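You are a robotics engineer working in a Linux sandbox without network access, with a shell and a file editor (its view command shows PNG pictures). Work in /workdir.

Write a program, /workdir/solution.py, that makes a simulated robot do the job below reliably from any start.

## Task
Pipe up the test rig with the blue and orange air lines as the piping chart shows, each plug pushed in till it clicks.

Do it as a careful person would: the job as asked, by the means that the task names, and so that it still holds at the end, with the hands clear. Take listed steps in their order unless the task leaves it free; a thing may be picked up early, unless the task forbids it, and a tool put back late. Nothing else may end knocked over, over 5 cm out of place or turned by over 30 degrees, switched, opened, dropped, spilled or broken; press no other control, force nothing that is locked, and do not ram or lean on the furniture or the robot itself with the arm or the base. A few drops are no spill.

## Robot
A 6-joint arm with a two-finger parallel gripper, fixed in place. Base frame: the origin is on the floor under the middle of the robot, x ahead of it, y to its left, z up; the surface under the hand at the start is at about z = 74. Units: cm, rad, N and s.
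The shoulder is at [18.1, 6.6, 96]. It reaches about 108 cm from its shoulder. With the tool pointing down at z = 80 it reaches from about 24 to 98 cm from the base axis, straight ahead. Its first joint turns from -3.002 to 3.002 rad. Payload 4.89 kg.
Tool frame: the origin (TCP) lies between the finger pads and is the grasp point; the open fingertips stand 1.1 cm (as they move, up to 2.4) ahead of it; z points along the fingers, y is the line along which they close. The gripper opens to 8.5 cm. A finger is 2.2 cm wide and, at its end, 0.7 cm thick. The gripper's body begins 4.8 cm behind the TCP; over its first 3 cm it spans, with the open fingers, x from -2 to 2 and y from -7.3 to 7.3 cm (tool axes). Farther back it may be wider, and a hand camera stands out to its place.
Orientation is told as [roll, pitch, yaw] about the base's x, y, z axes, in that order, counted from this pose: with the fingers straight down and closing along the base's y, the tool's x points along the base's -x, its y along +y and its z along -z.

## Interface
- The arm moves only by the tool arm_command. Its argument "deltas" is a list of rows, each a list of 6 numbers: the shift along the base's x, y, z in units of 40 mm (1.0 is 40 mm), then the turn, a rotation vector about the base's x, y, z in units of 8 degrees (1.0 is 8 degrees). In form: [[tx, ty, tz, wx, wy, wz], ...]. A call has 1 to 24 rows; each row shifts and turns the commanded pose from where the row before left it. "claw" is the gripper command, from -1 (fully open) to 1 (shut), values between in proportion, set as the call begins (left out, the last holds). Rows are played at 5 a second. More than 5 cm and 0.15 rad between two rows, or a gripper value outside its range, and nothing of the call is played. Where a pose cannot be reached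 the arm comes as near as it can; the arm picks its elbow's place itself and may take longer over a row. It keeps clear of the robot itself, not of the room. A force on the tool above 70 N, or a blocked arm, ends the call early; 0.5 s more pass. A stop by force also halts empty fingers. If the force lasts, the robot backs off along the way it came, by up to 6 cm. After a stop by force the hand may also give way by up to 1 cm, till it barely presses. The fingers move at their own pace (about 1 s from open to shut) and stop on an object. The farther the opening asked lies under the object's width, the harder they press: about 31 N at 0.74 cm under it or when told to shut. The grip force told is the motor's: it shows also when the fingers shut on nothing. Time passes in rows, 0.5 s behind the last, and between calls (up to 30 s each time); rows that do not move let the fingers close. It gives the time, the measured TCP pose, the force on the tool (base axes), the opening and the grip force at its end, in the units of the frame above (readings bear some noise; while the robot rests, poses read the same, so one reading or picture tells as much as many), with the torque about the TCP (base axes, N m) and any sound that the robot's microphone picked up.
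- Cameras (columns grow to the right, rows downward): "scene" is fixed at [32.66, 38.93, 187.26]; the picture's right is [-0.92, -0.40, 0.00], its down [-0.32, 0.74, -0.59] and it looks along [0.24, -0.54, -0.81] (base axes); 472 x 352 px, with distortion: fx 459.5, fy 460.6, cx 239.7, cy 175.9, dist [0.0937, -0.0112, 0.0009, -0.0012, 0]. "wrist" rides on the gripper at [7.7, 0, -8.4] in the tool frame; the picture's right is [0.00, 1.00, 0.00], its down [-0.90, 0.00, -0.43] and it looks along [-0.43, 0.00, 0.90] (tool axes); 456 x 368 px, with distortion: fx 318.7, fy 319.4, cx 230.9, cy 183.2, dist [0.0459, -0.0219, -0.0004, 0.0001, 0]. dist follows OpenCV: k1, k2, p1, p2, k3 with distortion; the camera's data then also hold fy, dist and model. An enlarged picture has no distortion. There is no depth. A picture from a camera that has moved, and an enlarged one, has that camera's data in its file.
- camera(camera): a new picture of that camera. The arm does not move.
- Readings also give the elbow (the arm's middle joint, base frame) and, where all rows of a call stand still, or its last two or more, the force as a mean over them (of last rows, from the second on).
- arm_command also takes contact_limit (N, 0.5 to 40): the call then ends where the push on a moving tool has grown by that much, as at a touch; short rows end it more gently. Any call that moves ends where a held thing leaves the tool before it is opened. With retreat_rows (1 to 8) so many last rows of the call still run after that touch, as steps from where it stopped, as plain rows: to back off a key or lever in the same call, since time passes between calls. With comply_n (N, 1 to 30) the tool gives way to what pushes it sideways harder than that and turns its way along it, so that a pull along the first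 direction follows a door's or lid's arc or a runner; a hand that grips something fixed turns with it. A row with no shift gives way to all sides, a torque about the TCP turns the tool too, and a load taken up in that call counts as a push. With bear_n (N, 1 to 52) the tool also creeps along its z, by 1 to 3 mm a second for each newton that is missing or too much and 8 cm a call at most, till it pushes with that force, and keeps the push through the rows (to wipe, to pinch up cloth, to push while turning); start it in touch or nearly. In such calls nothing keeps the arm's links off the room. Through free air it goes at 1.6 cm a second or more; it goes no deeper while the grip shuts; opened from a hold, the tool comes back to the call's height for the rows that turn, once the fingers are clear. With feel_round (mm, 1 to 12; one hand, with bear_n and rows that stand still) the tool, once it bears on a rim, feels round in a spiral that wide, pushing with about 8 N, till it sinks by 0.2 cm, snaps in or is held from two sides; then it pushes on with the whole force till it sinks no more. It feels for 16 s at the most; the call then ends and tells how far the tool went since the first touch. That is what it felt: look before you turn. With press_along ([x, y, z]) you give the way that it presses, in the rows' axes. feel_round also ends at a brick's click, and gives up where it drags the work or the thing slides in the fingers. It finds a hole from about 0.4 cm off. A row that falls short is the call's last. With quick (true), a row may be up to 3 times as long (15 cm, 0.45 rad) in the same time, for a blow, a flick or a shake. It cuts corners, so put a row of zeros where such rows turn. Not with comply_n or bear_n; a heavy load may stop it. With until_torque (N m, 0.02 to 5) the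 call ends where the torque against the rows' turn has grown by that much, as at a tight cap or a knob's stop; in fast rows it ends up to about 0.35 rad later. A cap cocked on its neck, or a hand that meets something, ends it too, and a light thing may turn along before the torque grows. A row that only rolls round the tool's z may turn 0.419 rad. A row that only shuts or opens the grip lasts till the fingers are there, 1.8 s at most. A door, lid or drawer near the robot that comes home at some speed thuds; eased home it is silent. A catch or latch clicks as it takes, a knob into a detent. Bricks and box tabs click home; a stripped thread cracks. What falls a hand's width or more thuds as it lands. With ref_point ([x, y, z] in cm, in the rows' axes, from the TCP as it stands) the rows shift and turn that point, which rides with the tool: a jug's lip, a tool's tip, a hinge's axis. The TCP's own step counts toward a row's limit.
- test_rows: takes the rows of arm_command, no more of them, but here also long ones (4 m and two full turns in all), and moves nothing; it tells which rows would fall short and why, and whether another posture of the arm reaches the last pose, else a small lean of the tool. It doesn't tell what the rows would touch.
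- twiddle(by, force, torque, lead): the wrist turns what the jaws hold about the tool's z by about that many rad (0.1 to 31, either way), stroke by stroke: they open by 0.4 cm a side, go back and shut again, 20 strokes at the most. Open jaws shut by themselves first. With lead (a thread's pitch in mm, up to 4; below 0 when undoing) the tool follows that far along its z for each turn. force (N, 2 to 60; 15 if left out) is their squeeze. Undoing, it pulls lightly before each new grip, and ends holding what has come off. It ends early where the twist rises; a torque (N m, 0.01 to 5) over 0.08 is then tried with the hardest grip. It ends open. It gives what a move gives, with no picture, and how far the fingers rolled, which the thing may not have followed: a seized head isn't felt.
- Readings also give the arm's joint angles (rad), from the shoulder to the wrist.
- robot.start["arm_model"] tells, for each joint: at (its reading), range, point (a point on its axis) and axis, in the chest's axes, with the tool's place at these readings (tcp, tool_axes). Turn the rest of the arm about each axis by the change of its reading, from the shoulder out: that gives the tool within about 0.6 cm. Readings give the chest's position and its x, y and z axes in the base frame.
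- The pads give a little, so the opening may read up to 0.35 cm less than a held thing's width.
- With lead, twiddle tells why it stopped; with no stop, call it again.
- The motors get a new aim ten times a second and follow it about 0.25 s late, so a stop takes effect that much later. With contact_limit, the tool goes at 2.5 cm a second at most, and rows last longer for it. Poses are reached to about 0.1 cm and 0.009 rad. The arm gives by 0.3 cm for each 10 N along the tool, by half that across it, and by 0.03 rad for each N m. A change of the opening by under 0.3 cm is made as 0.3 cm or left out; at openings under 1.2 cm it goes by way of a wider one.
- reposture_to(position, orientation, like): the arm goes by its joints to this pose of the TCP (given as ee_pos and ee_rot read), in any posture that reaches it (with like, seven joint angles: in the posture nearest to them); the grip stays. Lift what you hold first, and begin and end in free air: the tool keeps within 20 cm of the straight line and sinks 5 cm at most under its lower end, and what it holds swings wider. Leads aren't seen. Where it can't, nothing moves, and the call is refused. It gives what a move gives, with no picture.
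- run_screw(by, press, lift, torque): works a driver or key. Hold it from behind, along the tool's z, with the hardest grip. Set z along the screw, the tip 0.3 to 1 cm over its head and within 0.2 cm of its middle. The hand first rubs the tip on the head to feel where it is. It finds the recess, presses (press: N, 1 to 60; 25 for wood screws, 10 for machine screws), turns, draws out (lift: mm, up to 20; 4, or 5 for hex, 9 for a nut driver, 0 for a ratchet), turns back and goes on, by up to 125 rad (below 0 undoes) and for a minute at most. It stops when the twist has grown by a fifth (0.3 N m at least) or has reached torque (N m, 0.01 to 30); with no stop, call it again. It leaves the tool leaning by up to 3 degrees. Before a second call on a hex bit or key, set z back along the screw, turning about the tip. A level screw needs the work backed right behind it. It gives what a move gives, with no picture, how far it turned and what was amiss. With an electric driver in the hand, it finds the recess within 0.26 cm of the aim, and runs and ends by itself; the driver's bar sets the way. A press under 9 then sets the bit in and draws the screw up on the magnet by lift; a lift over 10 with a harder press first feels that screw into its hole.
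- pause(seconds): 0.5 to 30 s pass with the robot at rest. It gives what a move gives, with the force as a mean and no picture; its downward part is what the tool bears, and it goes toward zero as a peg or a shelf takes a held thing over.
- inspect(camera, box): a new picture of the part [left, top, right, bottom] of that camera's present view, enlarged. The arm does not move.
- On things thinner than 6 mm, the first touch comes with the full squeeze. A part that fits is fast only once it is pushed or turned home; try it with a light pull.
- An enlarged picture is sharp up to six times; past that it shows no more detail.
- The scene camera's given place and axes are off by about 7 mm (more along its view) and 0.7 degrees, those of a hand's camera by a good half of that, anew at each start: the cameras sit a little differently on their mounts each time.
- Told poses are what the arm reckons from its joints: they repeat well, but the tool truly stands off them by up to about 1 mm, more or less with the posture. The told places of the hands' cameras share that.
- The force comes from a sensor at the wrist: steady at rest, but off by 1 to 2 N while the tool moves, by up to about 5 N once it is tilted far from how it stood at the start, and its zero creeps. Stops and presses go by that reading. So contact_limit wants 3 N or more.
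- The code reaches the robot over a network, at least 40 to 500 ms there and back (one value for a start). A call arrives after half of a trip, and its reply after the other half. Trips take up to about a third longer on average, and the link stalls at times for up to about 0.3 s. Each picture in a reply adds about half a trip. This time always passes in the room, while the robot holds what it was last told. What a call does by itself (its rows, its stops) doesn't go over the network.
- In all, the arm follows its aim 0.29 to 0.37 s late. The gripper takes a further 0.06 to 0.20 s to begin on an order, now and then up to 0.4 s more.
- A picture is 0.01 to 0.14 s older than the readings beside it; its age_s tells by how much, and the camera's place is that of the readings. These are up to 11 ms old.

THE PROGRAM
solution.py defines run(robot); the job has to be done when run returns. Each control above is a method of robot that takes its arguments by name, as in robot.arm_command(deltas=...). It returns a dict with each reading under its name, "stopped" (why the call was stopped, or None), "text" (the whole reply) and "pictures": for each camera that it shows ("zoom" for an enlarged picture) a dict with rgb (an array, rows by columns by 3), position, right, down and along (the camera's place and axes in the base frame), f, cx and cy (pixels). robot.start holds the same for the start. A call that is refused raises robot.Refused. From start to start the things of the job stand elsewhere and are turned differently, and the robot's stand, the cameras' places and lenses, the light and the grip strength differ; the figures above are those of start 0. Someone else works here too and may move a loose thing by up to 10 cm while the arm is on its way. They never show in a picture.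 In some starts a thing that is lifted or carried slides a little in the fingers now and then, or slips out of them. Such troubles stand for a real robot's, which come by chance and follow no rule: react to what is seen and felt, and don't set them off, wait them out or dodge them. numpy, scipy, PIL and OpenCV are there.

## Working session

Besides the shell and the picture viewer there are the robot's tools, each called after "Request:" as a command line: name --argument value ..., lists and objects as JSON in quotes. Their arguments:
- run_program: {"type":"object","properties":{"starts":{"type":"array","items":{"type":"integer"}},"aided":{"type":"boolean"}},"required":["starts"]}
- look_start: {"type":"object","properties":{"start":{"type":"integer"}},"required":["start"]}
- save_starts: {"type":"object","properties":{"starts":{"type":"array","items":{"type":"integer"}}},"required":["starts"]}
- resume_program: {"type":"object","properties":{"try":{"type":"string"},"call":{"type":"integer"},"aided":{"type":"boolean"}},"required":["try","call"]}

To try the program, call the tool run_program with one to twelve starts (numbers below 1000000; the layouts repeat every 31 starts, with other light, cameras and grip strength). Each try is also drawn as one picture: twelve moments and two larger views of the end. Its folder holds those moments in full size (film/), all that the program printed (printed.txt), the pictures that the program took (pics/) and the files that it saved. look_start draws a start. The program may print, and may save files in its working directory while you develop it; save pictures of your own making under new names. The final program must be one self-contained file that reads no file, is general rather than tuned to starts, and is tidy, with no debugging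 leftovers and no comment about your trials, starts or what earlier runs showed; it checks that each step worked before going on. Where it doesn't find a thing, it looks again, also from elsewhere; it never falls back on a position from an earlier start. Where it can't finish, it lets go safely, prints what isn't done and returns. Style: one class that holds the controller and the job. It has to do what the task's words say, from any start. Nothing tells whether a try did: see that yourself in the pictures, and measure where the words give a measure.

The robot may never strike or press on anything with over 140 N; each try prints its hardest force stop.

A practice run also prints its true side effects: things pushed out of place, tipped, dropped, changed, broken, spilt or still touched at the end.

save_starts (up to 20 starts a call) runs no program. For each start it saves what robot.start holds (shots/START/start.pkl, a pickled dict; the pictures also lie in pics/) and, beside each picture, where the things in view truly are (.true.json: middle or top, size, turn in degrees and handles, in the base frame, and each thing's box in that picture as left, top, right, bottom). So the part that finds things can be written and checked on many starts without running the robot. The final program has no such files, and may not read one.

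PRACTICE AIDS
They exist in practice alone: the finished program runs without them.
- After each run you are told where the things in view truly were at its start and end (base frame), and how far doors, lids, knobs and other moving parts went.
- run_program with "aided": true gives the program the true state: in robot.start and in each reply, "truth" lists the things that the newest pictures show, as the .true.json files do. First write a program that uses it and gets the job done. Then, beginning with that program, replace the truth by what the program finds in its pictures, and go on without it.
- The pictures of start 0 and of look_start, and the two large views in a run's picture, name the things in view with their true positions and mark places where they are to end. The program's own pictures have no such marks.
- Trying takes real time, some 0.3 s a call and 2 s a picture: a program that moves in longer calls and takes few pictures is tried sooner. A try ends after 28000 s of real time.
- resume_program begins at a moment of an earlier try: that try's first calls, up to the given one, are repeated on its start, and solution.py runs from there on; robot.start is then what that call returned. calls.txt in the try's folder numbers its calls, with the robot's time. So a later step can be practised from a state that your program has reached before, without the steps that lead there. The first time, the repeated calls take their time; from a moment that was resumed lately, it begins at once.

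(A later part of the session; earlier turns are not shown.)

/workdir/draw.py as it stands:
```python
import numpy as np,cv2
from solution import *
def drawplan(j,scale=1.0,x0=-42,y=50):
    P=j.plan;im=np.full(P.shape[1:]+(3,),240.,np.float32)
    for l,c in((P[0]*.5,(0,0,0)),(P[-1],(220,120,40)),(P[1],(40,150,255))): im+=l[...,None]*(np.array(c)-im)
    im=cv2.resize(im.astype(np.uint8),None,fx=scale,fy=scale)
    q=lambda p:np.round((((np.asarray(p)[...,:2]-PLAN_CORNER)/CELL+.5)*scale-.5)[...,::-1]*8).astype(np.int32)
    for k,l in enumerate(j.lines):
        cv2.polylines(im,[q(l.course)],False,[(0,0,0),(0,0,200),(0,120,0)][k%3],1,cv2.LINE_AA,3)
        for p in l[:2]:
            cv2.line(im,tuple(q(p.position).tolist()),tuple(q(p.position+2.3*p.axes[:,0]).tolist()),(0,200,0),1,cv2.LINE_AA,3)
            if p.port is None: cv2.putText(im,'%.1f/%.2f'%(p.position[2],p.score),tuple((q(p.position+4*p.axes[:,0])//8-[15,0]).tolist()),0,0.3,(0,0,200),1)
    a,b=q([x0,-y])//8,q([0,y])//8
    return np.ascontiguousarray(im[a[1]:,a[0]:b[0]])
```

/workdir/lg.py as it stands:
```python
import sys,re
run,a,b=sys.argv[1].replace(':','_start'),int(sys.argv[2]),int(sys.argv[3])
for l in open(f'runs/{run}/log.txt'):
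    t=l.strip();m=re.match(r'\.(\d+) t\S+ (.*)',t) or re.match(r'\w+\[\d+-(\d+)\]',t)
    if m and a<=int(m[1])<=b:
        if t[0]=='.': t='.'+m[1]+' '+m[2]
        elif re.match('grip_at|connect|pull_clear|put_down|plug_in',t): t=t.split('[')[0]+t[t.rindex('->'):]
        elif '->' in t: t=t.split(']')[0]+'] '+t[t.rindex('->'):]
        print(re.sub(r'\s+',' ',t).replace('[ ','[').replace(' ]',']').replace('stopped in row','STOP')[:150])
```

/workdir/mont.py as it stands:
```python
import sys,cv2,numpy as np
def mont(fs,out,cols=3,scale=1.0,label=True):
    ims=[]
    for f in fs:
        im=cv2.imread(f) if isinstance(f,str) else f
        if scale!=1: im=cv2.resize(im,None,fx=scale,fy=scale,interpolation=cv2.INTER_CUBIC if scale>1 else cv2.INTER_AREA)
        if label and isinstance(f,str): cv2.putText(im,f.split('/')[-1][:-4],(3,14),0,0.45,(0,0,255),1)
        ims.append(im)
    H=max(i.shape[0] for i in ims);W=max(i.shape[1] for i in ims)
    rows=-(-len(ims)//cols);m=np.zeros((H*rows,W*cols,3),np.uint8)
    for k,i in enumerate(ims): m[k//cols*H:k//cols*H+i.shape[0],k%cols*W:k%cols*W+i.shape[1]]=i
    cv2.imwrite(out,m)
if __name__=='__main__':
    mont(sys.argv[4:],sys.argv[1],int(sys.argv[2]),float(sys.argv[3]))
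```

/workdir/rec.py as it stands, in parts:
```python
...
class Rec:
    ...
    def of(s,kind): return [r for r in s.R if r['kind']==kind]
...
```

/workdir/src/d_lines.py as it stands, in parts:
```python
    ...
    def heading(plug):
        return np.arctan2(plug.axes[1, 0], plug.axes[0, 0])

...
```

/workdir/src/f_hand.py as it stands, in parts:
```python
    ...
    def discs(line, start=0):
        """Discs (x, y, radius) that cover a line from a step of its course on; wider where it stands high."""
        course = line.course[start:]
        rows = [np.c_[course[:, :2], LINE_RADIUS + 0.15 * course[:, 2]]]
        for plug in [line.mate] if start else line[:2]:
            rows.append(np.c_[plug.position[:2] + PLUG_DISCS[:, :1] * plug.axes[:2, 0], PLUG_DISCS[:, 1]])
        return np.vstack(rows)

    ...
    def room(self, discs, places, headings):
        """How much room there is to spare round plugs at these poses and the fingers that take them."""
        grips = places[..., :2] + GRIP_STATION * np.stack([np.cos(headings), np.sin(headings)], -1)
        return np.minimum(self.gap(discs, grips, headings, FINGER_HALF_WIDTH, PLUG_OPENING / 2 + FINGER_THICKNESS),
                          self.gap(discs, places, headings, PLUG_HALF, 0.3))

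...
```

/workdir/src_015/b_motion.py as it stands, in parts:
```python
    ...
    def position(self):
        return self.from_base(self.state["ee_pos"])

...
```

```bash
cd /workdir && cat src/d_lines.py src/e_plug.py
```

```text
    # ------------------------------------------------------------------ plugs and lines on the table

    def paint(self, view):
        """Adds to a view how black, how orange and how blue each of its pixels is."""
        tint, value = self.tint(view.rgb), view.rgb.max(2)
        width = min(int(3.2 * view.focal[0] / self.camera_pose(view)[0][2]) | 1, 201)
        blue, orange = np.clip(-2.0 * tint - 0.28, 0, 1), np.clip(1.6 * tint - 0.3, 0, 1)
        blue = cv2.morphologyEx(blue, cv2.MORPH_TOPHAT, np.ones((width, width)))
        between = np.minimum(*(cv2.dilate(layer, np.ones((3, 3))) for layer in (blue, orange)))
        blue = np.maximum(blue, between - orange)
        ground = cv2.medianBlur(value.astype(np.uint8), width) + 1.0
        black = np.clip(1.7 - 2.0 * value / ground, 0, 1) * (1 - blue) * (1 - orange)
        view.layers = np.dstack([black, orange, blue]).astype(np.float32)
        return view

    def level_maps(self, sights, corner, size, cell):
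        """What each sight, the views from one place, shows at a level; NaN where it shows nothing."""
        maps = np.full((len(sights), *size, 3), np.nan, np.float32)
        for shown, views in zip(maps, sights):
            for view in views:
                place, axes = self.camera_pose(view)
                lens = np.vstack([np.c_[np.diag(view.focal), view.centre], UP])
                warp = lens @ axes @ np.c_[[0.0, cell, 0.0], [cell, 0.0, 0.0], corner - place]
                cv2.warpPerspective(view.layers, warp, size[::-1], shown,
                                    cv2.INTER_LINEAR | cv2.WARP_INVERSE_MAP, cv2.BORDER_TRANSPARENT)
        return maps

    def carve(self, sights):
        """For each colour, how surely it fills each cell over the table, going by three sights."""
        levels = []
        for z in LEVELS:
            maps = self.level_maps(sights, np.r_[PLAN_CORNER, z], PLAN_SIZE, CELL)
            seen = np.isnan(maps[..., :1]).sum(0) < 2
            a, b, c = maps = np.fmin(maps, 1.0)
            middle = np.maximum(np.minimum(a, b), np.minimum(np.maximum(a, b), c))
            filled = (maps[..., BLACK] + maps[..., ORANGE] + maps[..., BLUE]).min(0)
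            levels.append(np.minimum(middle, filled[..., None]) * seen)
        return np.moveaxis(np.array(levels), 3, 0)

    def read(self, layer, places, corner=PLAN_CORNER, cell=CELL):
        return self.sample(layer, (places[..., 1::-1] - corner[1::-1]) / cell, 0.0)

    @staticmethod
    def heading(plug):
        return np.arctan2(plug.axes[1, 0], plug.axes[0, 0])

    def match_plug(self, sights, colour, middle, slack):
        """The level plug near a point that fits the sights best."""
        corner, cell = middle - [6.0, 6.0, 0.0], 0.08
        maps = self.level_maps(sights, corner, (151, 151), cell)
        hidden = ndimage.maximum_filter(np.nan_to_num(maps[..., -colour], nan=1.0), (1, 3, 3))
        weights = (1.05 - hidden[..., None]) ** 2 * np.isfinite(maps)
        layers = np.nansum(weights * maps, 0) / (weights.sum(0) + 1e-6)
        layers[..., -colour] = np.minimum(hidden.min(0), 1 - layers[..., colour]) * weights.any((0, 3))
        offsets = self.grid(*[np.arange(-slack, slack + 0.01, 0.15)] * 2).reshape(-1, 2)
        places = middle + np.c_[offsets, np.zeros(len(offsets))]
        turns = Rotation.from_rotvec(np.outer(np.arange(-np.pi, np.pi, np.pi / 36), UP)).as_matrix()

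        def mean(layer, along, across):
            spots = np.einsum("hij,nj->hni", turns[:, :2, :2], self.grid(along, across).reshape(-1, 2))
            return self.read(layer, places[:, None, None, :2] + spots, corner, cell).mean(2)

        black, own, other = (layers[..., index] for index in (BLACK, colour, -colour))
        body = mean(own + 0.7 * other, np.linspace(-0.9, 0.9, 5), np.linspace(-0.6, 0.6, 5))
        boot = mean(black + 0.3 * other, [-1.85, -1.6, -1.35], [-0.25, 0.0, 0.25])
        line = np.max([mean(own + 0.5 * other, [-3.1, -2.7], [side]) for side in (-0.3, 0.0, 0.3)], axis=0)
        stem = mean(own, [1.6, 1.9, 2.2], [0.0])
        flanks = mean(own, [-0.8, -0.1, 0.6], [-1.15, 1.15])
        scores = body ** 2 * np.sqrt(boot) * (0.4 + 0.6 * line) * (1 - 0.4 * stem) * (1 - 0.3 * flanks)
        scores *= np.clip(2 * mean(own, [-0.7, 0.3], [-0.4, 0.4]), 0, 1)
        place, turn = np.unravel_index(scores.argmax(), scores.shape)
        return Plug(colour, places[place], turns[turn], scores[place, turn])

    def seated_plug(self, colour, port):
        return Plug(colour, np.array([PORT_X - BODY_FRONT, PORT_Y[port], PORT_Z]), np.eye(3), 1.0, port)

    def find_plugs(self, sights, space, colour):
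        """The plugs of a colour that are in the ports, and whatever else may be one."""
        bulk = ndimage.uniform_filter(space[colour], (3, 7, 7))
        at_ports = bulk[np.abs(LEVELS - PORT_Z).argmin()]
        plugs = [self.seated_plug(colour, port) for wire in self.wiring if wire[0] == colour for port in wire[1:]
                 if self.read(at_ports, self.points([-1.4, -1.9, -2.4], PORT_Y[port], 0.0)).max() > 0.4]
        places = PLAN_CORNER + CELL * self.grid(*map(np.arange, PLAN_SIZE))
        bulk[:, places[..., 0] > -0.6] = 0.0
        solid, heights = bulk.max(0), LEVELS[ndimage.uniform_filter(bulk ** 2, (1, 13, 13)).argmax(0)]
        while solid.max() > 0.4 and len(plugs) < 30:
            cell = np.unravel_index(solid.argmax(), solid.shape)
            plugs += [self.match_plug(sights, colour, np.r_[places[cell], height], 0.6)
                      for height in {BODY_FLAT, max(heights[cell], BODY_FLAT)}]
            solid[np.linalg.norm(places - places[cell], axis=2) < 1.1] = 0.0
        return plugs

    @staticmethod
    def distinct(plugs):
        """The plugs that are clear enough and the clearest at their places, the clearest first."""
        kept = []
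        for plug in sorted(plugs, key=lambda plug: -plug.score):
            offsets = [(plug.position - other.position) @ other.axes for other in kept]
            if plug.score > 0.25 and not any((np.abs(offset) < [2.0, 1.1, 2.0]).all() for offset in offsets):
                kept.append(plug)
        return kept

    def trace(self, gain, plug, length):
        """Follows the line from a plug's boot; gives, for each step, the cheapest courses so far.

        Each is a row of x, y, heading, cost and the index of the course that it continues.
        """
        bends = np.array([-0.45, -0.22, -0.08, 0.0, 0.08, 0.22, 0.45])
        start = plug.position - PLUG_HALF * plug.axes[:, 0]
        courses = np.array([[*(start + side * plug.axes[:, 1])[:2], self.heading(plug) + np.pi, 0.0, 0]
                            for side in (-0.2, 0.0, 0.2)])
        history = [courses]
        for _ in range(int(length / TRACE_STEP)):
            headings = (courses[:, 2:3] + bends).ravel()
            parents = np.repeat(np.arange(len(courses)), len(bends))
            places = courses[parents, :2] + TRACE_STEP * np.c_[np.cos(headings), np.sin(headings)]
            costs = (courses[:, 3:4] + 4.0 * bends ** 2).ravel() + 1 - self.read(gain, places)
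            order = np.argsort(costs)
            cells = np.round(np.c_[places / 0.25, self.wrap(headings) / 0.17]) @ [1e6, 1e2, 1.0]
            kept = order[np.sort(np.unique(cells[order], return_index=True)[1])[:1500]]
            courses = np.c_[places, headings, costs, parents][kept]
            history.append(courses)
        return history

    def follow_back(self, history, colour, step, index):
        """The course, as rows of x, y, z and heading, that leads to one entry of a trace."""
        rows = []
        for courses in history[step::-1]:
            rows.insert(0, courses[index])
            index = int(courses[index, 4])
        rows = np.array(rows)
        heights = ndimage.median_filter(self.read(self.heights[colour], rows), 9, mode="nearest")
        return np.c_[rows[:, :2], np.maximum(heights, LINE_RADIUS), ndimage.uniform_filter1d(rows[:, 2], 5)]

    def link(self, first, second, outward, inward):
        """The likeliest line between two plugs, where the traces from both meet half way, and its cost."""
        def features(courses, sense, costs):
            return np.c_[2.0 * courses[:, :2], sense * np.cos(courses[:, 2]), sense * np.sin(courses[:, 2]), np.sqrt(costs)]

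        half = int(LINE_LENGTH / 2 / TRACE_STEP)
        entries = np.array([(step, index) for step in range(half - 16, len(inward)) for index in range(len(inward[step]))])
        courses, extra = np.vstack(inward[half - 16:]), (entries[:, 0] - half) * TRACE_STEP
        costs = courses[:, 3] + np.maximum(-0.2 * extra, 0) + np.maximum(0.5 * (-extra - 3.0), 2.0 * (extra - 2.0)).clip(0)
        distances, nearest = KDTree(features(courses, -2.5, costs)).query(features(outward[half], 2.5, 0 * outward[half][:, 3]))
        costs = outward[half][:, 3] + distances ** 2 - 0.2 * half
        near = self.follow_back(outward, first.colour, half, costs.argmin())
        far = self.follow_back(inward, first.colour, *entries[nearest[costs.argmin()]])[-2::-1]
        course = np.vstack([near, far + [0.0, 0.0, 0.0, np.pi]])
        course[:, 3] = np.unwrap(course[:, 3])
        return costs.min(), Line(first, second, course)

    def guess_line(self, gain, plug):
        """The line of a plug whose mate does not show: that is taken to lie where the trace ends."""
        history = self.trace(gain, plug, LINE_LENGTH)
        course = self.follow_back(history, plug.colour, len(history) - 1, 0)
        axes = self.turn(course[-1, 3])
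        return Line(plug, Plug(plug.colour, course[-1, :3] + PLUG_HALF * axes[:, 0], axes), course)

    @staticmethod
    def reversed_line(line):
        return Line(line.mate, line.plug, line.course[::-1] + [0.0, 0.0, 0.0, np.pi])

    def surprise(self, first, second):
        """How unlike any line of the last survey, or a line laid out ready, these two ends lie."""
        def moved(now, before):
            if now.port is not None or before.port is not None:
                return 0.0 if now.port == before.port else 20.0
            return min(np.linalg.norm(now.position - before.position), 8.0)

        costs = [moved(first, a) + moved(second, b)
                 for ends in self.memory if ends[0].colour == first.colour for a, b in permutations(ends)]
        if first.port is None and second.port is None:
            along, across, _ = np.abs((second.position - first.position) @ first.axes)
            askew = abs(self.wrap(self.heading(first) - self.heading(second)))
            costs.append(3.0 + min(2 * along + max(across - 6.0, 0.0) + 15 * askew, 10.0))
        return min(costs + [16.0])

    def pair_up(self, plugs, colour):
        """Sorts the plugs of one colour into lines, and drops what only looks like a plug."""
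        covered = np.maximum(self.plan[-colour], self.plan[BLACK])
        gain = cv2.GaussianBlur(np.maximum(1.3 * self.plan[colour], 0.4 * covered), (0, 0), 0.1 / CELL)
        gain[PLAN_CORNER[0] + CELL * np.arange(len(gain)) < TABLE_FRONT] += 0.4
        gain = np.minimum(gain, 1.0)
        traces = [self.trace(gain, plug, LINE_LENGTH / 2 + 5.0) for plug in plugs]
        links, costs = {}, {(end,): 25.0 for end in range(len(plugs))}
        for a, b in combinations(range(len(plugs)), 2):
            cost, links[a, b] = self.link(plugs[a], plugs[b], traces[a], traces[b])
            costs[a, b] = min(cost, 38.0) + self.surprise(plugs[a], plugs[b])
        for ends in costs:
            costs[ends] -= sum(60.0 * min(plugs[end].score, 0.55) for end in ends)
        choices = [choice for count in range(sum(wire[0] == colour for wire in self.wiring) + 1)
                   for choice in combinations(costs, count) if len(set(sum(choice, ()))) == len(sum(choice, ()))]
        best = min(choices, key=lambda choice: sum(costs[ends] for ends in choice))
        lines = [links[ends] for ends in best if ends in links]
        for line in lines:
            cv2.polylines(gain, [np.int32((line.course[:, 1::-1] - PLAN_CORNER[::-1]) / CELL + 0.5)], False, 0.4, 3)
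        return lines + [self.guess_line(gain, plugs[ends[0]]) for ends in best if ends not in links]

    def sort_out(self, sights):
        """Finds the plugs in the ports and on the table, and the courses of the lines between them."""
        space = self.carve(sights)
        self.plan = space.max(1)
        self.heights = LEVELS[(ndimage.uniform_filter(space, (1, 3, 3, 3)) - 0.015 * LEVELS[:, None, None]).argmax(1)]
        plugs = self.distinct(self.find_plugs(sights, space, BLUE) + self.find_plugs(sights, space, ORANGE))
        self.occupied = [plug.port for plug in plugs if plug.port is not None]
        self.lines = [line for colour in (BLUE, ORANGE)
                      for line in self.pair_up([plug for plug in plugs if plug.colour == colour][:8], colour)]

    def survey(self):
        """Looks over the table from three places; from three others too while a plug is missing."""
        for width, offset in ((44.0, [0.0, 0.0, 0.0]), (56.0, [-3.0, 5.0, 5.0])):
            sights = []
            for *place, pitch, roll in SURVEY_POSES:
                self.view_from(np.add(place, offset), pitch=pitch, roll=roll)
                halves = [self.points([-38.0, -38.0, 0.0, 0.0], [-1.5 * side, width * side] * 2, [0, 0, 5, 5])
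                          for side in (-1, 1)]
                sights.append([self.paint(self.look_at(half)) for half in halves])
            self.sort_out(sights)
            if sum(line.mate.score > 0 for line in self.lines) == len(self.wiring):
                break
        self.memory = [line[:2] for line in self.lines] + self.memory * (len(self.lines) < len(self.wiring))

    # ------------------------------------------------------------------ measuring a plug

    def outline(self, view, plug, shape):
        """The corners and outward edge normals of a convex part of the plug in the picture."""
        pixels = self.project(view, shape @ plug.axes.T + plug.position)
        corners = pixels[cv2.convexHull(pixels.astype(np.float32), returnPoints=False)[:, 0]]
        edges = np.roll(corners, -1, 0) - corners
        return corners, edges[:, ::-1] * [1, -1] / (np.linalg.norm(edges, axis=1, keepdims=True) + 1e-9)

    @staticmethod
    def beyond(outline, pixels):
        """How far pixels lie outside an outline; negative inside it."""
        return ((pixels[:, None] - outline[0]) * outline[1]).sum(2).max(1)

    def colour_edges(self, view, plug, maps, scale, reach, half_width):
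        """The pixels where the colour ends near the body's, the boot's and the line's outlines."""
        body, boot, stub = (self.outline(view, plug, shape) for shape in PLUG_SHAPES)
        strip = self.outline(view, plug, np.c_[self.grid([-4.0, 3.0], [-half_width, half_width]).reshape(-1, 2), np.zeros(4)])
        tint, colour = maps
        steps = np.arange(-reach - 0.1, reach + 0.1, 0.01) * scale
        found, expected = [], 0
        for (corners, normals), other, side, fall in ((body, boot, 1, 1), (boot, body, -1, -1), (stub, boot, -1, 1)):
            loop = np.vstack([corners, corners[:1]])
            way = np.r_[0, np.cumsum(np.linalg.norm(np.diff(loop, axis=0), axis=1))]
            stations = np.arange(0, way[-1], 0.05 * scale)
            pixels = np.c_[np.interp(stations, way, loop[:, 0]), np.interp(stations, way, loop[:, 1])]
            visible = (side * self.beyond(other, pixels) > 0.08 * scale) & (self.beyond(strip, pixels) < 0)
            pixels, normals = pixels[visible], normals[np.searchsorted(way, stations[visible], "right") - 1]
            profiles = pixels[:, None] + normals[:, None] * steps[:, None]
            level = np.clip(self.sample(tint, profiles, 0.0), 0.0, 0.7)
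            drop = fall * (level[:, :-14] - level[:, 14:])
            drop = ndimage.uniform_filter1d(drop, 9, axis=1) * (1 - 0.3 * (steps[7:-7] / steps[0]) ** 2)
            slope = -fall * ndimage.gaussian_filter1d(self.sample(colour, profiles, 0.0), 1.5, axis=1, order=1)
            slope *= np.abs(np.arange(len(steps)) - 7 - drop.argmax(1)[:, None]) <= 7
            weight = np.maximum(slope - 0.5 * slope.max(1, keepdims=True), 1e-9)
            edge = (weight * steps).sum(1) / weight.sum(1)
            found.append((pixels + normals * edge[:, None])[drop.max(1, initial=0) > 0.25])
            expected += len(pixels)
        return found, expected

    def fit_plug(self, view, guess, doubt, half_width=1.5):
        """Fits the plug's shape to a picture; doubt is the guess's spread in the plug's own axes."""
        balanced = view.rgb * self.white_balance(view.rgb)
        maps = [cv2.GaussianBlur(image * guess.colour, (0, 0), 0.8)
                for image in (self.tint(view.rgb), balanced[..., 0] - balanced[..., 2])]
        scale = self.pixels_per_cm(view, guess.position)

        def changed(values):
            return Plug(guess.colour, guess.position + guess.axes @ values[:3],
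                        guess.axes @ cv2.Rodrigues(values[3:])[0])

        def misses(values):
            return np.concatenate([self.beyond(self.outline(view, changed(values), shape), pixels)
                                   for shape, pixels in zip(PLUG_SHAPES, edges)]) / scale

        values = np.zeros(6)
        for reach in (0.4, 0.25, 0.12, 0.06):
            edges, expected = self.colour_edges(view, changed(values), maps, scale, reach, half_width)
            if sum(map(len, edges)) < 30:
                return guess._replace(score=0.0)
            values = least_squares(lambda v: np.r_[misses(v) / (0.3 * reach), 3 * v / doubt], values,
                                   loss="soft_l1", x_scale=0.1, max_nfev=12).x
        return changed(values)._replace(score=(np.abs(misses(values)) < 0.04).sum() / expected)
```

```bash
cd /workdir && cat src/c_rig.py; cat bench.py; cat summ.py
```

```text
    # ------------------------------------------------------------------ the rig

    def middle_of_lines(self, view, otherwise):
        pixels = np.argwhere((self.tint(view.rgb) > 0.75) & (view.rgb[..., 0] > 110))[:, ::-1]
        if len(pixels) < 30:
            return otherwise
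        return np.median(self.on_table(view, pixels), axis=0)

    def search_labels(self, view):
        """The pose (x, y, yaw) at which the row of dark port labels fits best, and its score."""
        cell = 0.25
        places = self.camera_pose(view)[0][:2] + self.grid(np.arange(10, 90, cell), np.arange(-70, 70, cell))
        grey = view.rgb.mean(2)

        def level(height, width):
            points = self.points(places[..., 0], places[..., 1], LABEL_Z + height)
            return cv2.blur(self.sample(grey, self.project(view, points), 128.0), (width, 1))

        dark = (level(-0.4, 9) + level(0.0, 9) + level(0.4, 9)) / 3
        gap = level(0.0, 3)
        light = np.min([level(-0.8, 9), level(0.8, 9), np.roll(gap, 8, 1), np.roll(gap, -8, 1)], axis=0)
        contrast = np.clip((light - dark) / (light + dark + 20), -0.1, 0.25)
        best = (-np.inf, None)
        for yaw in np.radians(np.arange(-20, 20.1, 0.5)):
            steps = np.round(np.outer(PORT_Y, [-np.sin(yaw), np.cos(yaw)]) / cell).astype(int)
            score = sum(np.roll(contrast, -step, (0, 1)) for step in steps) / len(steps)
            index = np.unravel_index(score.argmax(), score.shape)
            if score[index] > best[0]:
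                best = (score[index], np.r_[places[index], yaw])
        return best

    def measure_labels(self, view, slack):
        """The ports whose labels show within slack of their expected place, with their pixels."""
        cell = 0.03
        offsets = self.grid(np.arange(-57, 58) * cell, np.arange(-25, 26) * cell)
        outward = (np.abs(offsets) - LABEL_HALF).max(2)
        pattern = (np.sin(outward / 0.17 * np.pi) * (np.abs(outward) < 0.17)).astype(np.float32)
        pattern[pattern < 0] *= pattern[pattern > 0].sum() / -pattern[pattern < 0].sum()
        pad = int(slack / cell)
        window = self.grid(np.arange(-57 - pad, 58 + pad) * cell, np.arange(-25 - pad, 26 + pad) * cell)
        grey, found = view.rgb.mean(2), []
        for port, y in enumerate(PORT_Y):
            points = self.points(0.0, y + window[..., 0], LABEL_Z + window[..., 1])
            patch = self.sample(grey, self.project(view, points))
            if np.isnan(patch).any():
                continue
            score = cv2.matchTemplate(patch, pattern, cv2.TM_CCORR)
            i, j = np.unravel_index(score.argmax(), score.shape)
            if min(i, j) == 0 or max(i, j) == 2 * pad:
                continue
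            seen = (patch[i:i + pattern.shape[0], j:j + pattern.shape[1]])[pattern != 0]
            if np.corrcoef(seen, pattern[pattern != 0])[0, 1] < 0.52:
                continue
            peak = np.array([i + self.vertex(score[i - 1:i + 2, j]), j + self.vertex(score[i, j - 1:j + 2])])
            dy, dz = (peak - pad) * cell
            found.append((port, self.project(view, self.points(0.0, y + dy, LABEL_Z + dz))))
        return found

    @staticmethod
    def vertex(three):
        """How far the top of the parabola through three values lies from the middle one."""
        bend = np.minimum(three[0] - 2 * three[1] + three[2], -1e-9)
        return np.clip(0.5 * (three[0] - three[2]) / bend, -0.5, 0.5)

    def fit_rig(self, views, slack):
        """Fits the rig's pose and the camera's seat to the labels; gives each label's miss."""
        sightings = [(view, *map(np.array, zip(*found)))
                     for view in views if (found := self.measure_labels(view, slack))]
        if not sightings:
            return np.zeros(0)

        def misses(values):
            self.rig, self.mount = values[:3], values[3:]
            rows = []
            for view, ports, pixels in sightings:
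                points = self.points(0.0, PORT_Y[ports], LABEL_Z)
                rows.append((self.project(view, points) - pixels) / self.pixels_per_cm(view, points)[:, None])
            return np.vstack(rows)

        def residuals(values):
            return np.r_[misses(values).ravel() / 0.04, values[3:6] / 0.4, values[6:] / 0.007]

        fit = least_squares(residuals, np.r_[self.rig, self.mount], loss="soft_l1", x_scale="jac")
        return np.linalg.norm(misses(fit.x), axis=1)

    def find_rig(self):
        """Finds the rig behind the lines, then measures it and the camera's seat from close by."""
        middle = self.middle_of_lines(self.as_view(self.robot.start["pictures"]["wrist"]), self.position)
        self.view_from(np.r_[middle[0] - 12, middle[1], 56.0])
        middle = self.middle_of_lines(self.look(), middle)
        for dx, dy in ((0, 0), (0, -15), (0, 15), (10, 0), (-8, 0), (10, -25), (10, 25)):
            self.rig, self.mount = np.zeros(3), np.zeros(6)
            self.view_from(np.r_[max(middle[0] - 28 + dx, 28), middle[1] + dy, 34.0], pitch=-0.7)
            score, self.rig = self.search_labels(self.look())
            if score > 0.04 and self.measure_rig():
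                return True
        return False

    def measure_rig(self):
        views = []
        for x, y, z, yaw, pitch in ((-32, 0, 27, 0.0, -0.6), (-19, 20, 21, 0.0, -0.35),
                                    (-16, 20, 20, -0.6, -0.25), (-13, 0, 21, 0.0, -0.1),
                                    (-17, -17, 20, 0.55, -0.4), (-19, -16, 21, -0.3, -0.4)):
            self.view_from(np.array([x, y, z]), yaw, pitch)
            views.append(self.look())
            if len(self.fit_rig(views, 0.9)) < 5:
                return False
        misses = self.fit_rig(views, 0.25)
        return len(misses) >= 24 and np.median(misses) < 0.08

    # ------------------------------------------------------------------ the chart

    def read_wiring(self, view):
        """The chart's lines as (colour, port, port), or None where the picture leaves doubt.

        The chart draws the ports as a row of dots in the rig's order. A line runs down from
        its dot, across and up to the other dot; the hand camera sees that upside down.
        """
        grey, tint = view.rgb.max(2), self.tint(view.rgb)
        paper = cv2.dilate(cv2.blur(grey, (5, 5)), np.ones((25, 25)))
        ink = cv2.GaussianBlur(grey / (paper + 1), (0, 0), 2.0)
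        spots = np.argwhere((ink == cv2.erode(ink, np.ones((7, 7)))) & (ink < 0.6))[:, ::-1]
        angles = np.radians(np.arange(-30, 30.1, 1.0))
        reach = np.arange(6.0, 200.0)
        rays = np.stack([np.sin(angles), -np.cos(angles)], -1)[:, None] * reach[:, None]
        dots = []
        for spot in spots:
            along = self.sample(tint, spot + rays, 0.0)
            for colour in (BLUE, ORANGE):
                drawn = ndimage.binary_closing(np.pad(along * colour > 0.3, ((0, 0), (4, 4))), np.ones((1, 8)))
                run = np.cumprod(drawn[:, 4:-4], axis=1)
                best = (run * along * colour).sum(1).argmax()
                if run[best].sum() >= 8:
                    dots.append((spot, colour, spot + rays[best, max(run[best].sum() - 3, 0)]))
        if len(dots) < len(PORT_Y):
            return None
        places = np.array([spot for spot, _, _ in dots], float)
        rows = [np.abs((places - a) @ [b[1] - a[1], a[0] - b[0]]) < 3.5 * np.linalg.norm(b - a)
                for a, b in combinations(places, 2)]
        dots = sorted((dot for dot, kept in zip(dots, max(rows, key=np.sum)) if kept), key=lambda dot: -dot[0][0])
        if len(dots) != len(PORT_Y):
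            return None
        wiring = []
        for colour in (BLUE, ORANGE):
            drawn = cv2.dilate(tint * colour, np.ones((3, 3))) > 0.3
            for a, b in combinations([port for port, dot in enumerate(dots) if dot[1] == colour], 2):
                across = np.linspace(dots[a][2], dots[b][2], 100)
                if self.sample(drawn.astype(np.float32), across, 0.0).mean() > 0.85:
                    wiring.append((colour, a, b))
        ports = sorted(port for _, a, b in wiring for port in (a, b))
        return wiring if ports == list(range(len(PORT_Y))) else None

    def read_chart(self):
        """Reads the chart behind the rig until two pictures agree."""
        readings = []
        for x, y, z in ((-22, 0, 34), (-16, -6, 32), (-16, 6, 32), (-10, 0, 34), (-24, -12, 38), (-24, 12, 38)):
            self.view_from(np.array([x, y, z]), pitch=-1.05)
            view = self.look()
            lit = view.rgb.max(2) > 0.5 * np.percentile(view.rgb, 95)
            pixels = np.argwhere((self.tint(view.rgb) > 0.45) & lit)[:, ::-1]
            pixels = pixels[pixels[:, 1] > self.project(view, self.points(0.0, y, RIG_HEIGHT))[1]]
            if len(pixels) < 50:
                continue
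            corners = np.percentile(pixels, [0.5, 99.5], axis=0)
            wiring = self.read_wiring(self.enlarge(corners + np.ptp(corners[:, 0]) * np.array([[-0.22], [0.22]])))
            if wiring and wiring in readings:
                self.wiring = wiring
                return True
            readings.append(wiring)
        return False

from rec import *
import multiprocessing as mp,time
def key(l): return sorted(('p%d'%p.port if p.port is not None else '%s%.0f,%.0f'%('BO'[p.colour>0],*p.position[:2]))+('?' if p.score==0 else '') for p in l[:2])
def same(a,b): return a.plug.colour==b.plug.colour and any(all(np.linalg.norm((p.position-q.position)[:2])<1.2 for p,q in zip(a[:2],m)) for m in permutations(b[:2]))
def one(run):
    r=Rec(run);out=[];j=r.j;j.memory=[]
    for e in r.R:
        if e['kind']=='plug_in' and e['result']:
            pl=e['args'][0].plug
            j.memory=[tuple(j.seated_plug(x.colour,e['args'][2]) if x.colour==pl.colour and np.linalg.norm(x.position-pl.position)<1.2 else x for x in m) for m in j.memory]
        if e['kind']!='survey': continue
        j.sort_out(r.sights(e,False));j.memory=[l[:2] for l in j.lines]+j.memory*(len(j.lines)<6)
        new=[key(l) for l in j.lines if not any(same(l,o) for o in e['lines'])];old=[key(o) for o in e['lines'] if not any(same(l,o) for l in j.lines)]
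        if new or old or min(p.score for l in j.lines for p in l[:2])<0.45: out.append(f"{run} {e['n']} new {new} old {old} min {min(p.score for l in j.lines for p in l[:2]):.2f}")
    return out
if __name__=='__main__':
    cv2.setNumThreads(1)
    with mp.Pool(2) as p: print('\n'.join(sum(p.map(one,sys.argv[1:],1),[])))
import sys,re,glob
for d in sum((sorted(glob.glob(f'runs/{a}*')) for a in sys.argv[1:]),[]):
    print('==',d[5:],open(d+'/printed.txt').read().strip()[-400:]);out=[]
    for l in open(d+'/log.txt'):
        t=l.strip();m=re.match(r'(\w+)\[(\d+)-(\d+)\] (.*) -> (.*)',t)
        if t.startswith('.'):
            if 'stopped' in t or 'left' in t: out.append('STOP'+t.split()[0]+('(HARD)' if 'passed its limit' in t else '(other)' if 'force on the tool' not in t else ''))
            for s in('pop','thud','crack'):
                if s in t: out.append(s.upper()+t.split()[0])
        elif m:
            k,a,b,args,res=m.groups()
            if k=='examine':
                if res=='None': out.append('gone')
                else:
                    s=re.search(r'\[.* (\S+)\s*\] rpy\((\S+) (\S+) (\S+)\) s(\S+)>',res)
                    if float(s[1])>0.95 or float(s[5])<0.8: out.append(f'seen(z{s[1]} p{s[3]} s{s[5]})')
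            if k=='measure_held':
                s=re.search(r'rpy\((\S+) (\S+) (\S+)\) s(\S+)>',res)
                if float(s[4])<0.9 or abs(float(s[2]))>0.2: out.append(f'held@{b}(p{s[2]} s{s[4]})')
            if k=='push_in' and res=='False': out.append('miss@'+b)
            if k=='pick_up' and res=='None': out.append('nopick')
            if k=='plan_pull': out.append('pull' if res!='None' else 'noplan')
            if k=='unplug': out.append(f'unplug@{a}')
            if k=='plug_in' and res!='True': out.append('FAIL')
            if k=='connect': out.append(f'p{args.split(",")[-1].strip(" )")}@{a} |')
            if k=='survey' and int(b)-int(a)>13: out.append('resurvey')
            if k in('find_rig','measure_rig') and res!='True' or k=='read_wiring' and res=='None': out.append(k+':'+res)
    print(' '.join(out))
```

```bash
cd /workdir && cat rec.py | head -60; python3 summ.py 018_start51; grep -n "passed its limit" runs/018_start51/log.txt
```

```text
import pickle,numpy as np,cv2,sys,glob
from types import SimpleNamespace
from solution import *
from draw import drawplan
from mont import mont
np.set_printoptions(precision=2,suppress=True,linewidth=170)
def un(x):
    if isinstance(x,tuple) and len(x) and isinstance(x[0],str):
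        return Plug(*x[1:]) if x[0]=='Plug' else Line(un(x[1]),un(x[2]),x[3])
    return [un(y) for y in x] if isinstance(x,list) else x
class Rec:
    def __init__(s,run):
        s.dir=f'runs/{run}'.replace(':','_start');n=int(s.dir.split('start')[1])
        s.R=pickle.load(open(s.dir+'/rec.pkl','rb'));s.pics={r['n']:r for r in s.R if r['kind']=='picture'}
        for r in s.R:
            for k in('args','result','lines','memory'):
                if k in r: r[k]=un(r[k])
        s.j=PipingJob(SimpleNamespace(start=pickle.load(open(f'shots/{n%31}/start.pkl','rb'))))
        s.j.wiring=[(-1, 0, 4), (-1, 2, 8), (-1, 6, 11), (1, 1, 5), (1, 3, 9), (1, 7, 10)]
    def rgb(s,n): return cv2.imdecode(s.pics[n]['picture']['rgb'],1)
    def view(s,n):
        r=s.pics[n];s.j.state=r['state'];s.j.rig=r['rig'];s.j.mount=r['mount'];return s.j.as_view({**r['picture'],'rgb':s.rgb(n)})
    def img(s,n):
        im=np.ascontiguousarray(s.rgb(n)[...,::-1]);cv2.putText(im,str(n),(3,14),0,0.5,(0,0,255),1);return im
    def of(s,kind): return [r for r in s.R if r['kind']==kind]
    def sights(s,e,last=True):
        ns=[n for n in s.pics if e['n0']<n<=e['n']];ns=ns[-6:] if last else ns[:6]
        return [[s.j.paint(s.view(n)) for n in ns[k:k+2]] for k in(0,2,4)]
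    def survey(s,n,redo=False,last=True):
        e=[e for e in s.of('survey') if e['n']<=n][-1];S=s.sights(e,last);j=s.j;j.clicked=e['clicked'];j.memory=[tuple(m) for m in e['memory']]
        if redo: j.sort_out(S)
        else: j.plan=j.carve(S).max(1);j.lines=e['lines'];j.occupied=[p.port for l in j.lines for p in l[:2] if p.port is not None]
        return e
    def plan(s,n,scale=0.75,redo=False):
        e=s.survey(n,redo);im=drawplan(s.j,scale);cv2.putText(im,s.dir[5:]+' '+str(e['n']),(3,12),0,0.4,(0,0,0),1)
        q=lambda p:tuple(np.round((np.asarray(p)[:2]-[-42,-50])/CELL*scale)[::-1].astype(int).tolist())
        for p in s.of('plan_pull'):
            if p['n']==e['n'] and p['result']: cv2.arrowedLine(im,q(p['result'][0]),q(p['result'][0]+p['result'][2]),(255,0,255),2)
        for p in s.of('connect'):
            if p['n0']==e['n']: cv2.circle(im,q(p['args'][0].plug.position),int(22*scale),(255,0,255),1);cv2.circle(im,q([-1,PORT_Y[p['args'][1]]]),3,(255,0,255),-1)
        return im
if __name__=='__main__':
    r=Rec(sys.argv[1])
    if sys.argv[2]=='plans':
        ns=[int(n) for n in sys.argv[3:]] or [e['n'] for e in r.of('survey')]
        mont([r.plan(n,0.75 if len(ns)>6 else 1.1) for n in ns],'v/a.png',3 if len(ns)>6 else 2)
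    else: mont([r.img(int(n)) for n in sys.argv[4:]],'v/a.png',int(sys.argv[2]),float(sys.argv[3]))
== 018_start51 seated 12 calls 839 sim 1833.4 real 2459
p10@31 | p7@59 | p3@87 | p9@117 | p0@149 | p4@178 | pull p1@207 | p1@226 | pull p5@258 | pull p5@277 | resurvey pull p5@305 | seen(z0.99 p0.299 s0.77) STOP.330(HARD) nopick p5@324 | resurvey pull p5@353 | pull p8@371 | resurvey p8@399 | p2@431 | resurvey p11@470 | pull p6@501 | pull p6@520 | resurvey pull p6@547 | pull p6@566 | resurvey pull p6@594 | pull p6@612 | pull p6@631 | resurvey pull p6@658 | resurvey p6@685 | resurvey pull STOP.733 p5@728 | pull p5@748 | pull p5@767 | pull p5@786 | p5@805 |
327:      .330 t712.2 [0. 0. 0.] [-9.86 28.86  4.29] [0.0, 0.295, 1.091] [0.22, 1.19, 7.86] 0.0 stopped in row 2: the force on the tool passed its limit at 70 N (the readi 
```

```bash
cd /workdir && sed -n 318,335p runs/018_start51/log.txt | cut -c1-220
cat > t18.py <<'E'
from rec import *
rows=[]
for d in sorted(glob.glob('runs/01[78]_start*')):
    r=Rec(d[5:]);j=r.j
    for c in r.of('connect'):
        p=[e for e in r.of('pick_up') if c['n0']<=e['n0'] and e['n']<=c['n']]
        if not p: continue
        p=p[0];line=c['args'][0]
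        j.lines=c['lines']
        oth=[o for o in j.lines if not any(np.allclose(line.plug.position,q.position) for q in o[:2])]
        seen=p['args'][0]
        allo=np.vstack([j.discs(line,12)]+[j.discs(o) for o in oth])
        fast=np.vstack([np.zeros((0,3))]+[j.discs(o) for o in oth if {o.plug.port,o.mate.port}!={None}])
        a=j.room(allo,line.plug.position,j.heading(line.plug));b=j.room(allo,seen.position,j.heading(seen));f=j.room(fast,seen.position,j.heading(seen))
        pi=[e for e in r.of('plug_in') if c['n0']<=e['n0'] and e['n']<=c['n']]
        rows.append((b,d[5:],c['n0'],a,f,seen.position[2],seen.score,p['result'] is not None,pi[0]['result'] if pi else None))
rows.sort()
print(len(rows))
for x in rows[:30]: print('%.2f %s@%d survey %.2f fast %.2f z %.2f s %.2f'%x[:7],x[7:])
print('failed elsewhere');[print('%.2f %s@%d survey %.2f fast %.2f z %.2f s %.2f'%x[:7],x[7:]) for x in rows[30:] if not x[8]]
E
python3 t18.py
```

```text
      .319 t688.4 [ 0.03 28.98  0.  ] [-29.88  16.3   50.19] [-0.197, -0.043, 0.002] [-0.48, 1.09, -0.09] 8.53  
      .322 t691.4 [ 15.67 -12.44 -10.22] [-14.18   3.87  39.99] [-0.044, 0.229, 0.0] [-0.23, 0.85, 0.89] 8.53  
survey[315-324] () -> None
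   lines [['p0', 'p4'], ['B-17,-32,0.9', 'B-14,-27,0.7'], ['B-11,-7,0.7', 'B-10,-1,0.7'], ['p1', 'O-10,29,1.2'], ['p3', 'p9'], ['p7', 'p10']]
      .325 t700.5 [  4.01  24.32 -25.44] [-10.26  28.21  14.5 ] [0.003, -0.003, 1.22] [0.18, 0.82, 0.19] 8.53  
  examine[324-326] (<O [-9.9  28.95  1.2 ] rpy(0.000 0.000 1.222) s0.65>) -> <O [-9.9  28.94  0.99] rpy(0.017 0.299 1.088) s0.77>
      .327 t703.8 [ 0.3   0.6  -0.25] [-9.93 28.78 14.31] [-0.004, 0.302, 1.089] [-0.64, 0.92, -0.06] 2.55  
      .328 t709.4 [ -0.03   0.03 -11.06] [-9.9  28.8   3.37] [-0.002, 0.295, 1.091] [0.6, 1.1, 2.6] 2.55  
      .329 t710.5 [0. 0. 0.] [-9.87 28.81  3.33] [0.0, 0.295, 1.091] [0.39, 0.98, 1.74] 2.55  
      .330 t712.2 [0. 0. 0.] [-9.86 28.86  4.29] [0.0, 0.295, 1.091] [0.22, 1.19, 7.86] 0.0 stopped in row 2: the force on the tool passed its limit at 70 N (the readi 
    grip_at[326-330] ([-9.96 28.82  3.25], ., 2.50) -> True
      .331 t714.0 [0. 0. 0.] [-9.86 28.87  4.34] [0.0, 0.295, 1.091] [-1.26, 0.56, -0.36] 2.49  
      .332 t715.7 [0.27 0.52 1.91] [-9.59 29.38  6.22] [0.0, 0.295, 1.091] [-0.3, 0.8, -0.4] 2.49  
      .333 t717.2 [0.   0.   1.48] [-9.57 29.34  7.71] [0.0, 0.295, 1.091] [-0.4, 1.3, -0.4] 2.49  
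      .334 t722.8 [ 0.    0.   11.81] [-9.63 29.35 19.49] [0.0, 0.295, 1.091] [-0.5, 1.3, -0.3] 4.99  
      .335 t724.3 [0.   0.   1.48] [-9.62 29.36 20.92] [0.0, 0.295, 1.091] [-0.5, 1.3, -0.8] 4.99  
  pick_up[326-335] (<O [-9.9  28.94  0.99] rpy(0.017 0.299 1.088) s0.77>, 0.00) -> None
connect[324-335] (L<O [-9.9  28.95  1.2 ] rpy(0.000 0.000 1.222) s0.65>, 5) -> None
293
-1.33 017_start13@349 survey -0.97 fast -1.33 z 0.65 s 1.00 (True, False)
-1.09 017_start10@396 survey -1.23 fast 10.00 z 0.71 s 1.00 (True, True)
-1.08 018_start51@324 survey -1.15 fast -1.08 z 0.99 s 0.77 (False, None)
-1.04 017_start12@372 survey -0.90 fast -1.04 z 1.05 s 0.70 (False, None)
-0.75 017_start15@297 survey -0.85 fast -0.75 z 0.66 s 1.00 (True, True)
-0.73 017_start6@291 survey -0.42 fast -0.73 z 0.64 s 1.00 (True, True)
-0.69 018_start57@288 survey -0.71 fast -0.69 z 0.78 s 0.99 (True, True)
-0.61 017_start8@357 survey -0.02 fast -0.61 z 0.67 s 1.00 (True, True)
-0.58 018_start55@449 survey -0.40 fast -0.58 z 0.63 s 1.00 (True, True)
-0.54 018_start59@97 survey -0.48 fast 10.00 z 0.67 s 1.00 (True, True)
-0.38 017_start1@471 survey -0.08 fast -0.38 z 0.64 s 1.00 (True, True)
-0.38 017_start12@457 survey -0.33 fast -0.38 z 0.67 s 1.00 (True, True)
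-0.36 018_start53@490 survey -0.17 fast -0.36 z 0.67 s 0.98 (True, True)
-0.28 018_start53@392 survey 0.04 fast -0.28 z 0.65 s 1.00 (True, True)
-0.27 018_start57@455 survey 0.06 fast -0.27 z 0.63 s 1.00 (True, True)
-0.26 017_start14@217 survey 0.16 fast -0.26 z 0.66 s 1.00 (True, True)
-0.18 018_start58@391 survey -0.19 fast 10.00 z 0.66 s 1.00 (True, True)
-0.11 018_start51@226 survey -0.06 fast 0.49 z 0.71 s 1.00 (True, True)
-0.05 018_start61@255 survey -0.03 fast -0.05 z 0.67 s 1.00 (True, True)
-0.05 017_start13@499 survey -0.01 fast -0.05 z 0.60 s 1.00 (True, True)
-0.02 017_start18@349 survey 0.04 fast 4.14 z 0.66 s 1.00 (True, True)
0.03 018_start56@329 survey 0.14 fast 0.03 z 0.68 s 1.00 (True, True)
0.09 017_start15@178 survey 0.13 fast 9.35 z 0.64 s 1.00 (True, True)
0.14 017_start1@343 survey 0.34 fast 0.14 z 0.66 s 1.00 (True, True)
0.15 018_start50@135 survey 0.06 fast 10.00 z 0.68 s 1.00 (True, True)
0.16 018_start58@203 survey 0.17 fast 0.16 z 0.68 s 1.00 (True, True)
0.22 017_start18@497 survey 0.41 fast 0.22 z 0.65 s 1.00 (True, True)
0.25 018_start57@98 survey 0.26 fast 10.00 z 0.67 s 1.00 (True, True)
0.30 017_start16@89 survey 0.25 fast 1.64 z 0.66 s 1.00 (True, True)
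0.33 017_start17@205 survey 0.39 fast 0.33 z 0.68 s 1.00 (True, True)
failed elsewhere
2.83 017_start18@418 survey 2.87 fast 6.97 z 0.65 s 1.00 (True, False)
3.91 017_start18@59 survey 3.91 fast 10.00 z 0.67 s 1.00 (True, False)
```

```bash
cd /workdir && grep -h -o -i "a [a-z ]*\(pop\|thud\|snap\|click\|crack\)[a-z ,]*" runs/01[5-8]_start*/log.txt | sort | uniq -c; grep -n -i "pop\|thud" runs/01[5-8]_start*/log.txt | cut -c1-260; python3 lg.py 017:13 349 372 | cut -c1-200
```

```text
runs/015_start1/log.txt:677:      .767 t1472.0 [-2.5 -0.   0. ] [ -4.67 -28.18   6.24] [-0.043, 0.0, 0.002] [0.0, 0.7, 0.6] 1.6  pop
runs/015_start5/log.txt:271:      .264 t529.8 [ -2.78 -34.16  29.13] [-29.9  -12.76  50.12] [0.162, -0.043, -0.005] [-0.69, -0.14, 0.62] 8.51  thud
runs/017_start13/log.txt:363:      .356 t827.4 [0.   0.   6.58] [ -8.85 -16.68   9.24] [0.002, 0.012, 0.313] [1.8, -1.0, -1.1] 0.25  thud
survey[340-349] -> None
.350 [4.13 -20.22 -26.61] [-9.46 -16.79 14.02] [-0.001, 0.003, 0.342] [1.54, -0.61, 0.02] 8.53
examine[349-351] -> <B [-8.37 -16.49 0.65] rpy(-0.006 0.011 0.317) s1.00>
.352 [0.59 0.14 -0.35] [-8.85 -16.63 13.71] [-0.002, 0.012, 0.323] [1.21, -0.14, 0.28] 2.48
.353 [-0.02 -0.02 -11.04] [-8.74 -16.68 2.87] [0.002, 0.012, 0.313] [2.2, -2.1, 3.0] 2.48
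.354 [0. 0. 0.] [-8.74 -16.67 2.85] [0.002, 0.01, 0.313] [2.12, -1.99, 2.99] 2.48
.355 [0. 0. 0.] [-8.74 -16.52 3.3] [0.005, 0.005, 0.314] [-0.1, 1.58, 8.46] 1.4
grip_at-> True
pick_up[351-355] -> <B [-0.38 -0.1 2.65] rpy(-0.011 0.006 0.003) s1.00>
.356 [0. 0. 6.58] [-8.85 -16.68 9.24] [0.002, 0.012, 0.313] [1.8, -1.0, -1.1] 0.25 thud
.357 [3.86 2.52 0.61] [-4.92 -14.18 9.73] [-0.002, -0.005, -0.006] [-0.6, -3.0, -2.4] 0.25
.358 [0. 0. 0.] [-4.97 -14.1 9.85] [0.0, -0.005, -0.006] [-0.02, -1.13, -0.44] 2.52
.359 [-0.01 0. 2.] [-4.92 -14.13 11.84] [0.0, -0.005, -0.006] [1.0, -0.5, -0.5] 2.52
.360 [0. 0. 9.16] [-4.93 -14.14 20.97] [0.0, -0.005, -0.006] [1.6, -0.4, -0.5] 5.04
plug_in-> False
connect-> None
.361 [-24.96 1.49 29.13] [-29.95 -12.64 50.02] [0.162, -0.052, 0.002] [-0.39, -0.1, 0.12] 8.53
.364 [0.07 28.97 0.14] [-29.84 16.38 50.26] [-0.204, -0.054, 0.0] [1.36, 0.16, -0.02] 8.53
.367 [16.21 -12.92 -9.59] [-13.62 3.46 40.57] [-0.04, 0.235, 0.0] [1.32, 0.04, 0.13] 8.53
survey[360-369] -> None
plan_pull[369-369] -> ([-10.44 -18.61 2.47], ., [-2.72 1.28 0.5])
.370 [3.17 -22.07 -27.1] [-10.44 -18.59 13.49] [0.0, -0.002, -0.038] [1.56, -0.82, -0.5] 1.51
.371 [0. -0.01 -11.02] [-10.48 -18.64 2.47] [0.0, -0.002, -0.038] [0.8, 0.0, -0.2] 1.51
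.372 [0. 0. 0.] [-10.48 -18.64 2.49] [0.0, -0.002, -0.038] [0.76, 0.06, -0.11] 1.51
```

```bash
cd /workdir && cat t12.py; python3 t12.py 018:51@501,520,547,566,594,612,631,658,685 && grep -n "connect\[\(501\|520\|547\|566\|594\|612\|631\|658\|685\)" runs/018_start51/log.txt | cut -c1-150
```

```text
from rec import *
ims=[]
for a in sys.argv[1:]:
    run,ns=a.rsplit('@');r=Rec(run)
    for n in ns.split(','): ims.append(r.plan(int(n),0.75,False))
mont(ims,'v/a.png',3)
499:connect[501-511] (L<B [ -7.05 -22.65   0.7 ] rpy(0.000 0.000 0.262) s0.69>, 6) -> None
517:connect[520-529] (L<B [-24.9  -31.05   0.7 ] rpy(0.000 0.000 2.094) s0.67>, 6) -> None
539:connect[547-557] (L<B [-25.2 -35.4   0.7] rpy(0.000 0.000 2.356) s0.67>, 6) -> None
558:connect[566-576] (L<B [-27.75 -33.     0.95] rpy(0.000 0.000 2.531) s0.78>, 6) -> None
579:connect[594-603] (L<B [-22.5  -32.1    0.95] rpy(0.000 0.000 2.356) s0.68>, 6) -> None
598:connect[612-622] (L<B [-23.25 -36.9    0.95] rpy(0.000 0.000 2.356) s0.72>, 6) -> None
616:connect[631-640] (L<B [-16.8  -36.15   0.95] rpy(0.000 0.000 2.443) s0.62>, 6) -> None
637:connect[658-667] (L<B [-14.55 -38.1    0.95] rpy(0.000 0.000 2.356) s0.55>, 6) -> None
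676:connect[685-710] (L<B [-18.9 -36.6   0.7] rpy(0.000 0.000 2.618) s0.70>, 6) -> None
```

View /workdir/v/a.png

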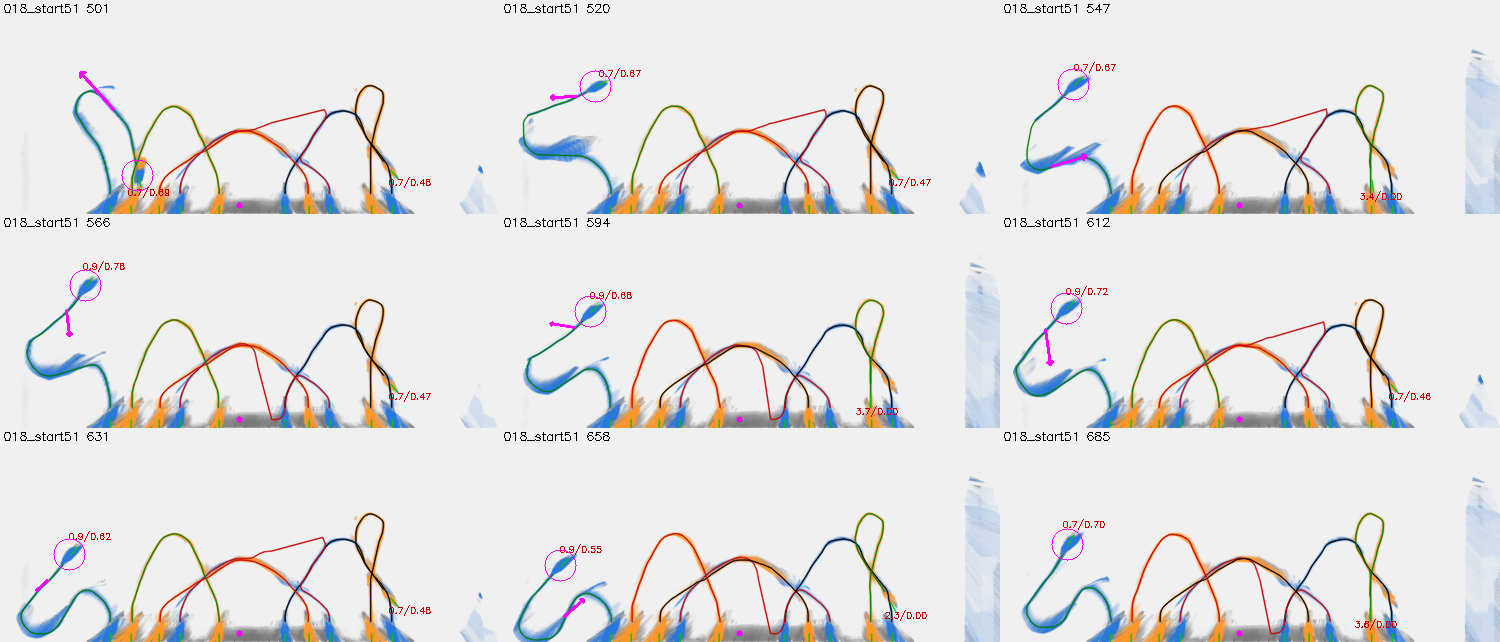

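```bash
cd /workdir && python3 t12.py 018:51@207,226,258,277,305,353,728,748,767,786,805,839
```

```text
(no output)
```

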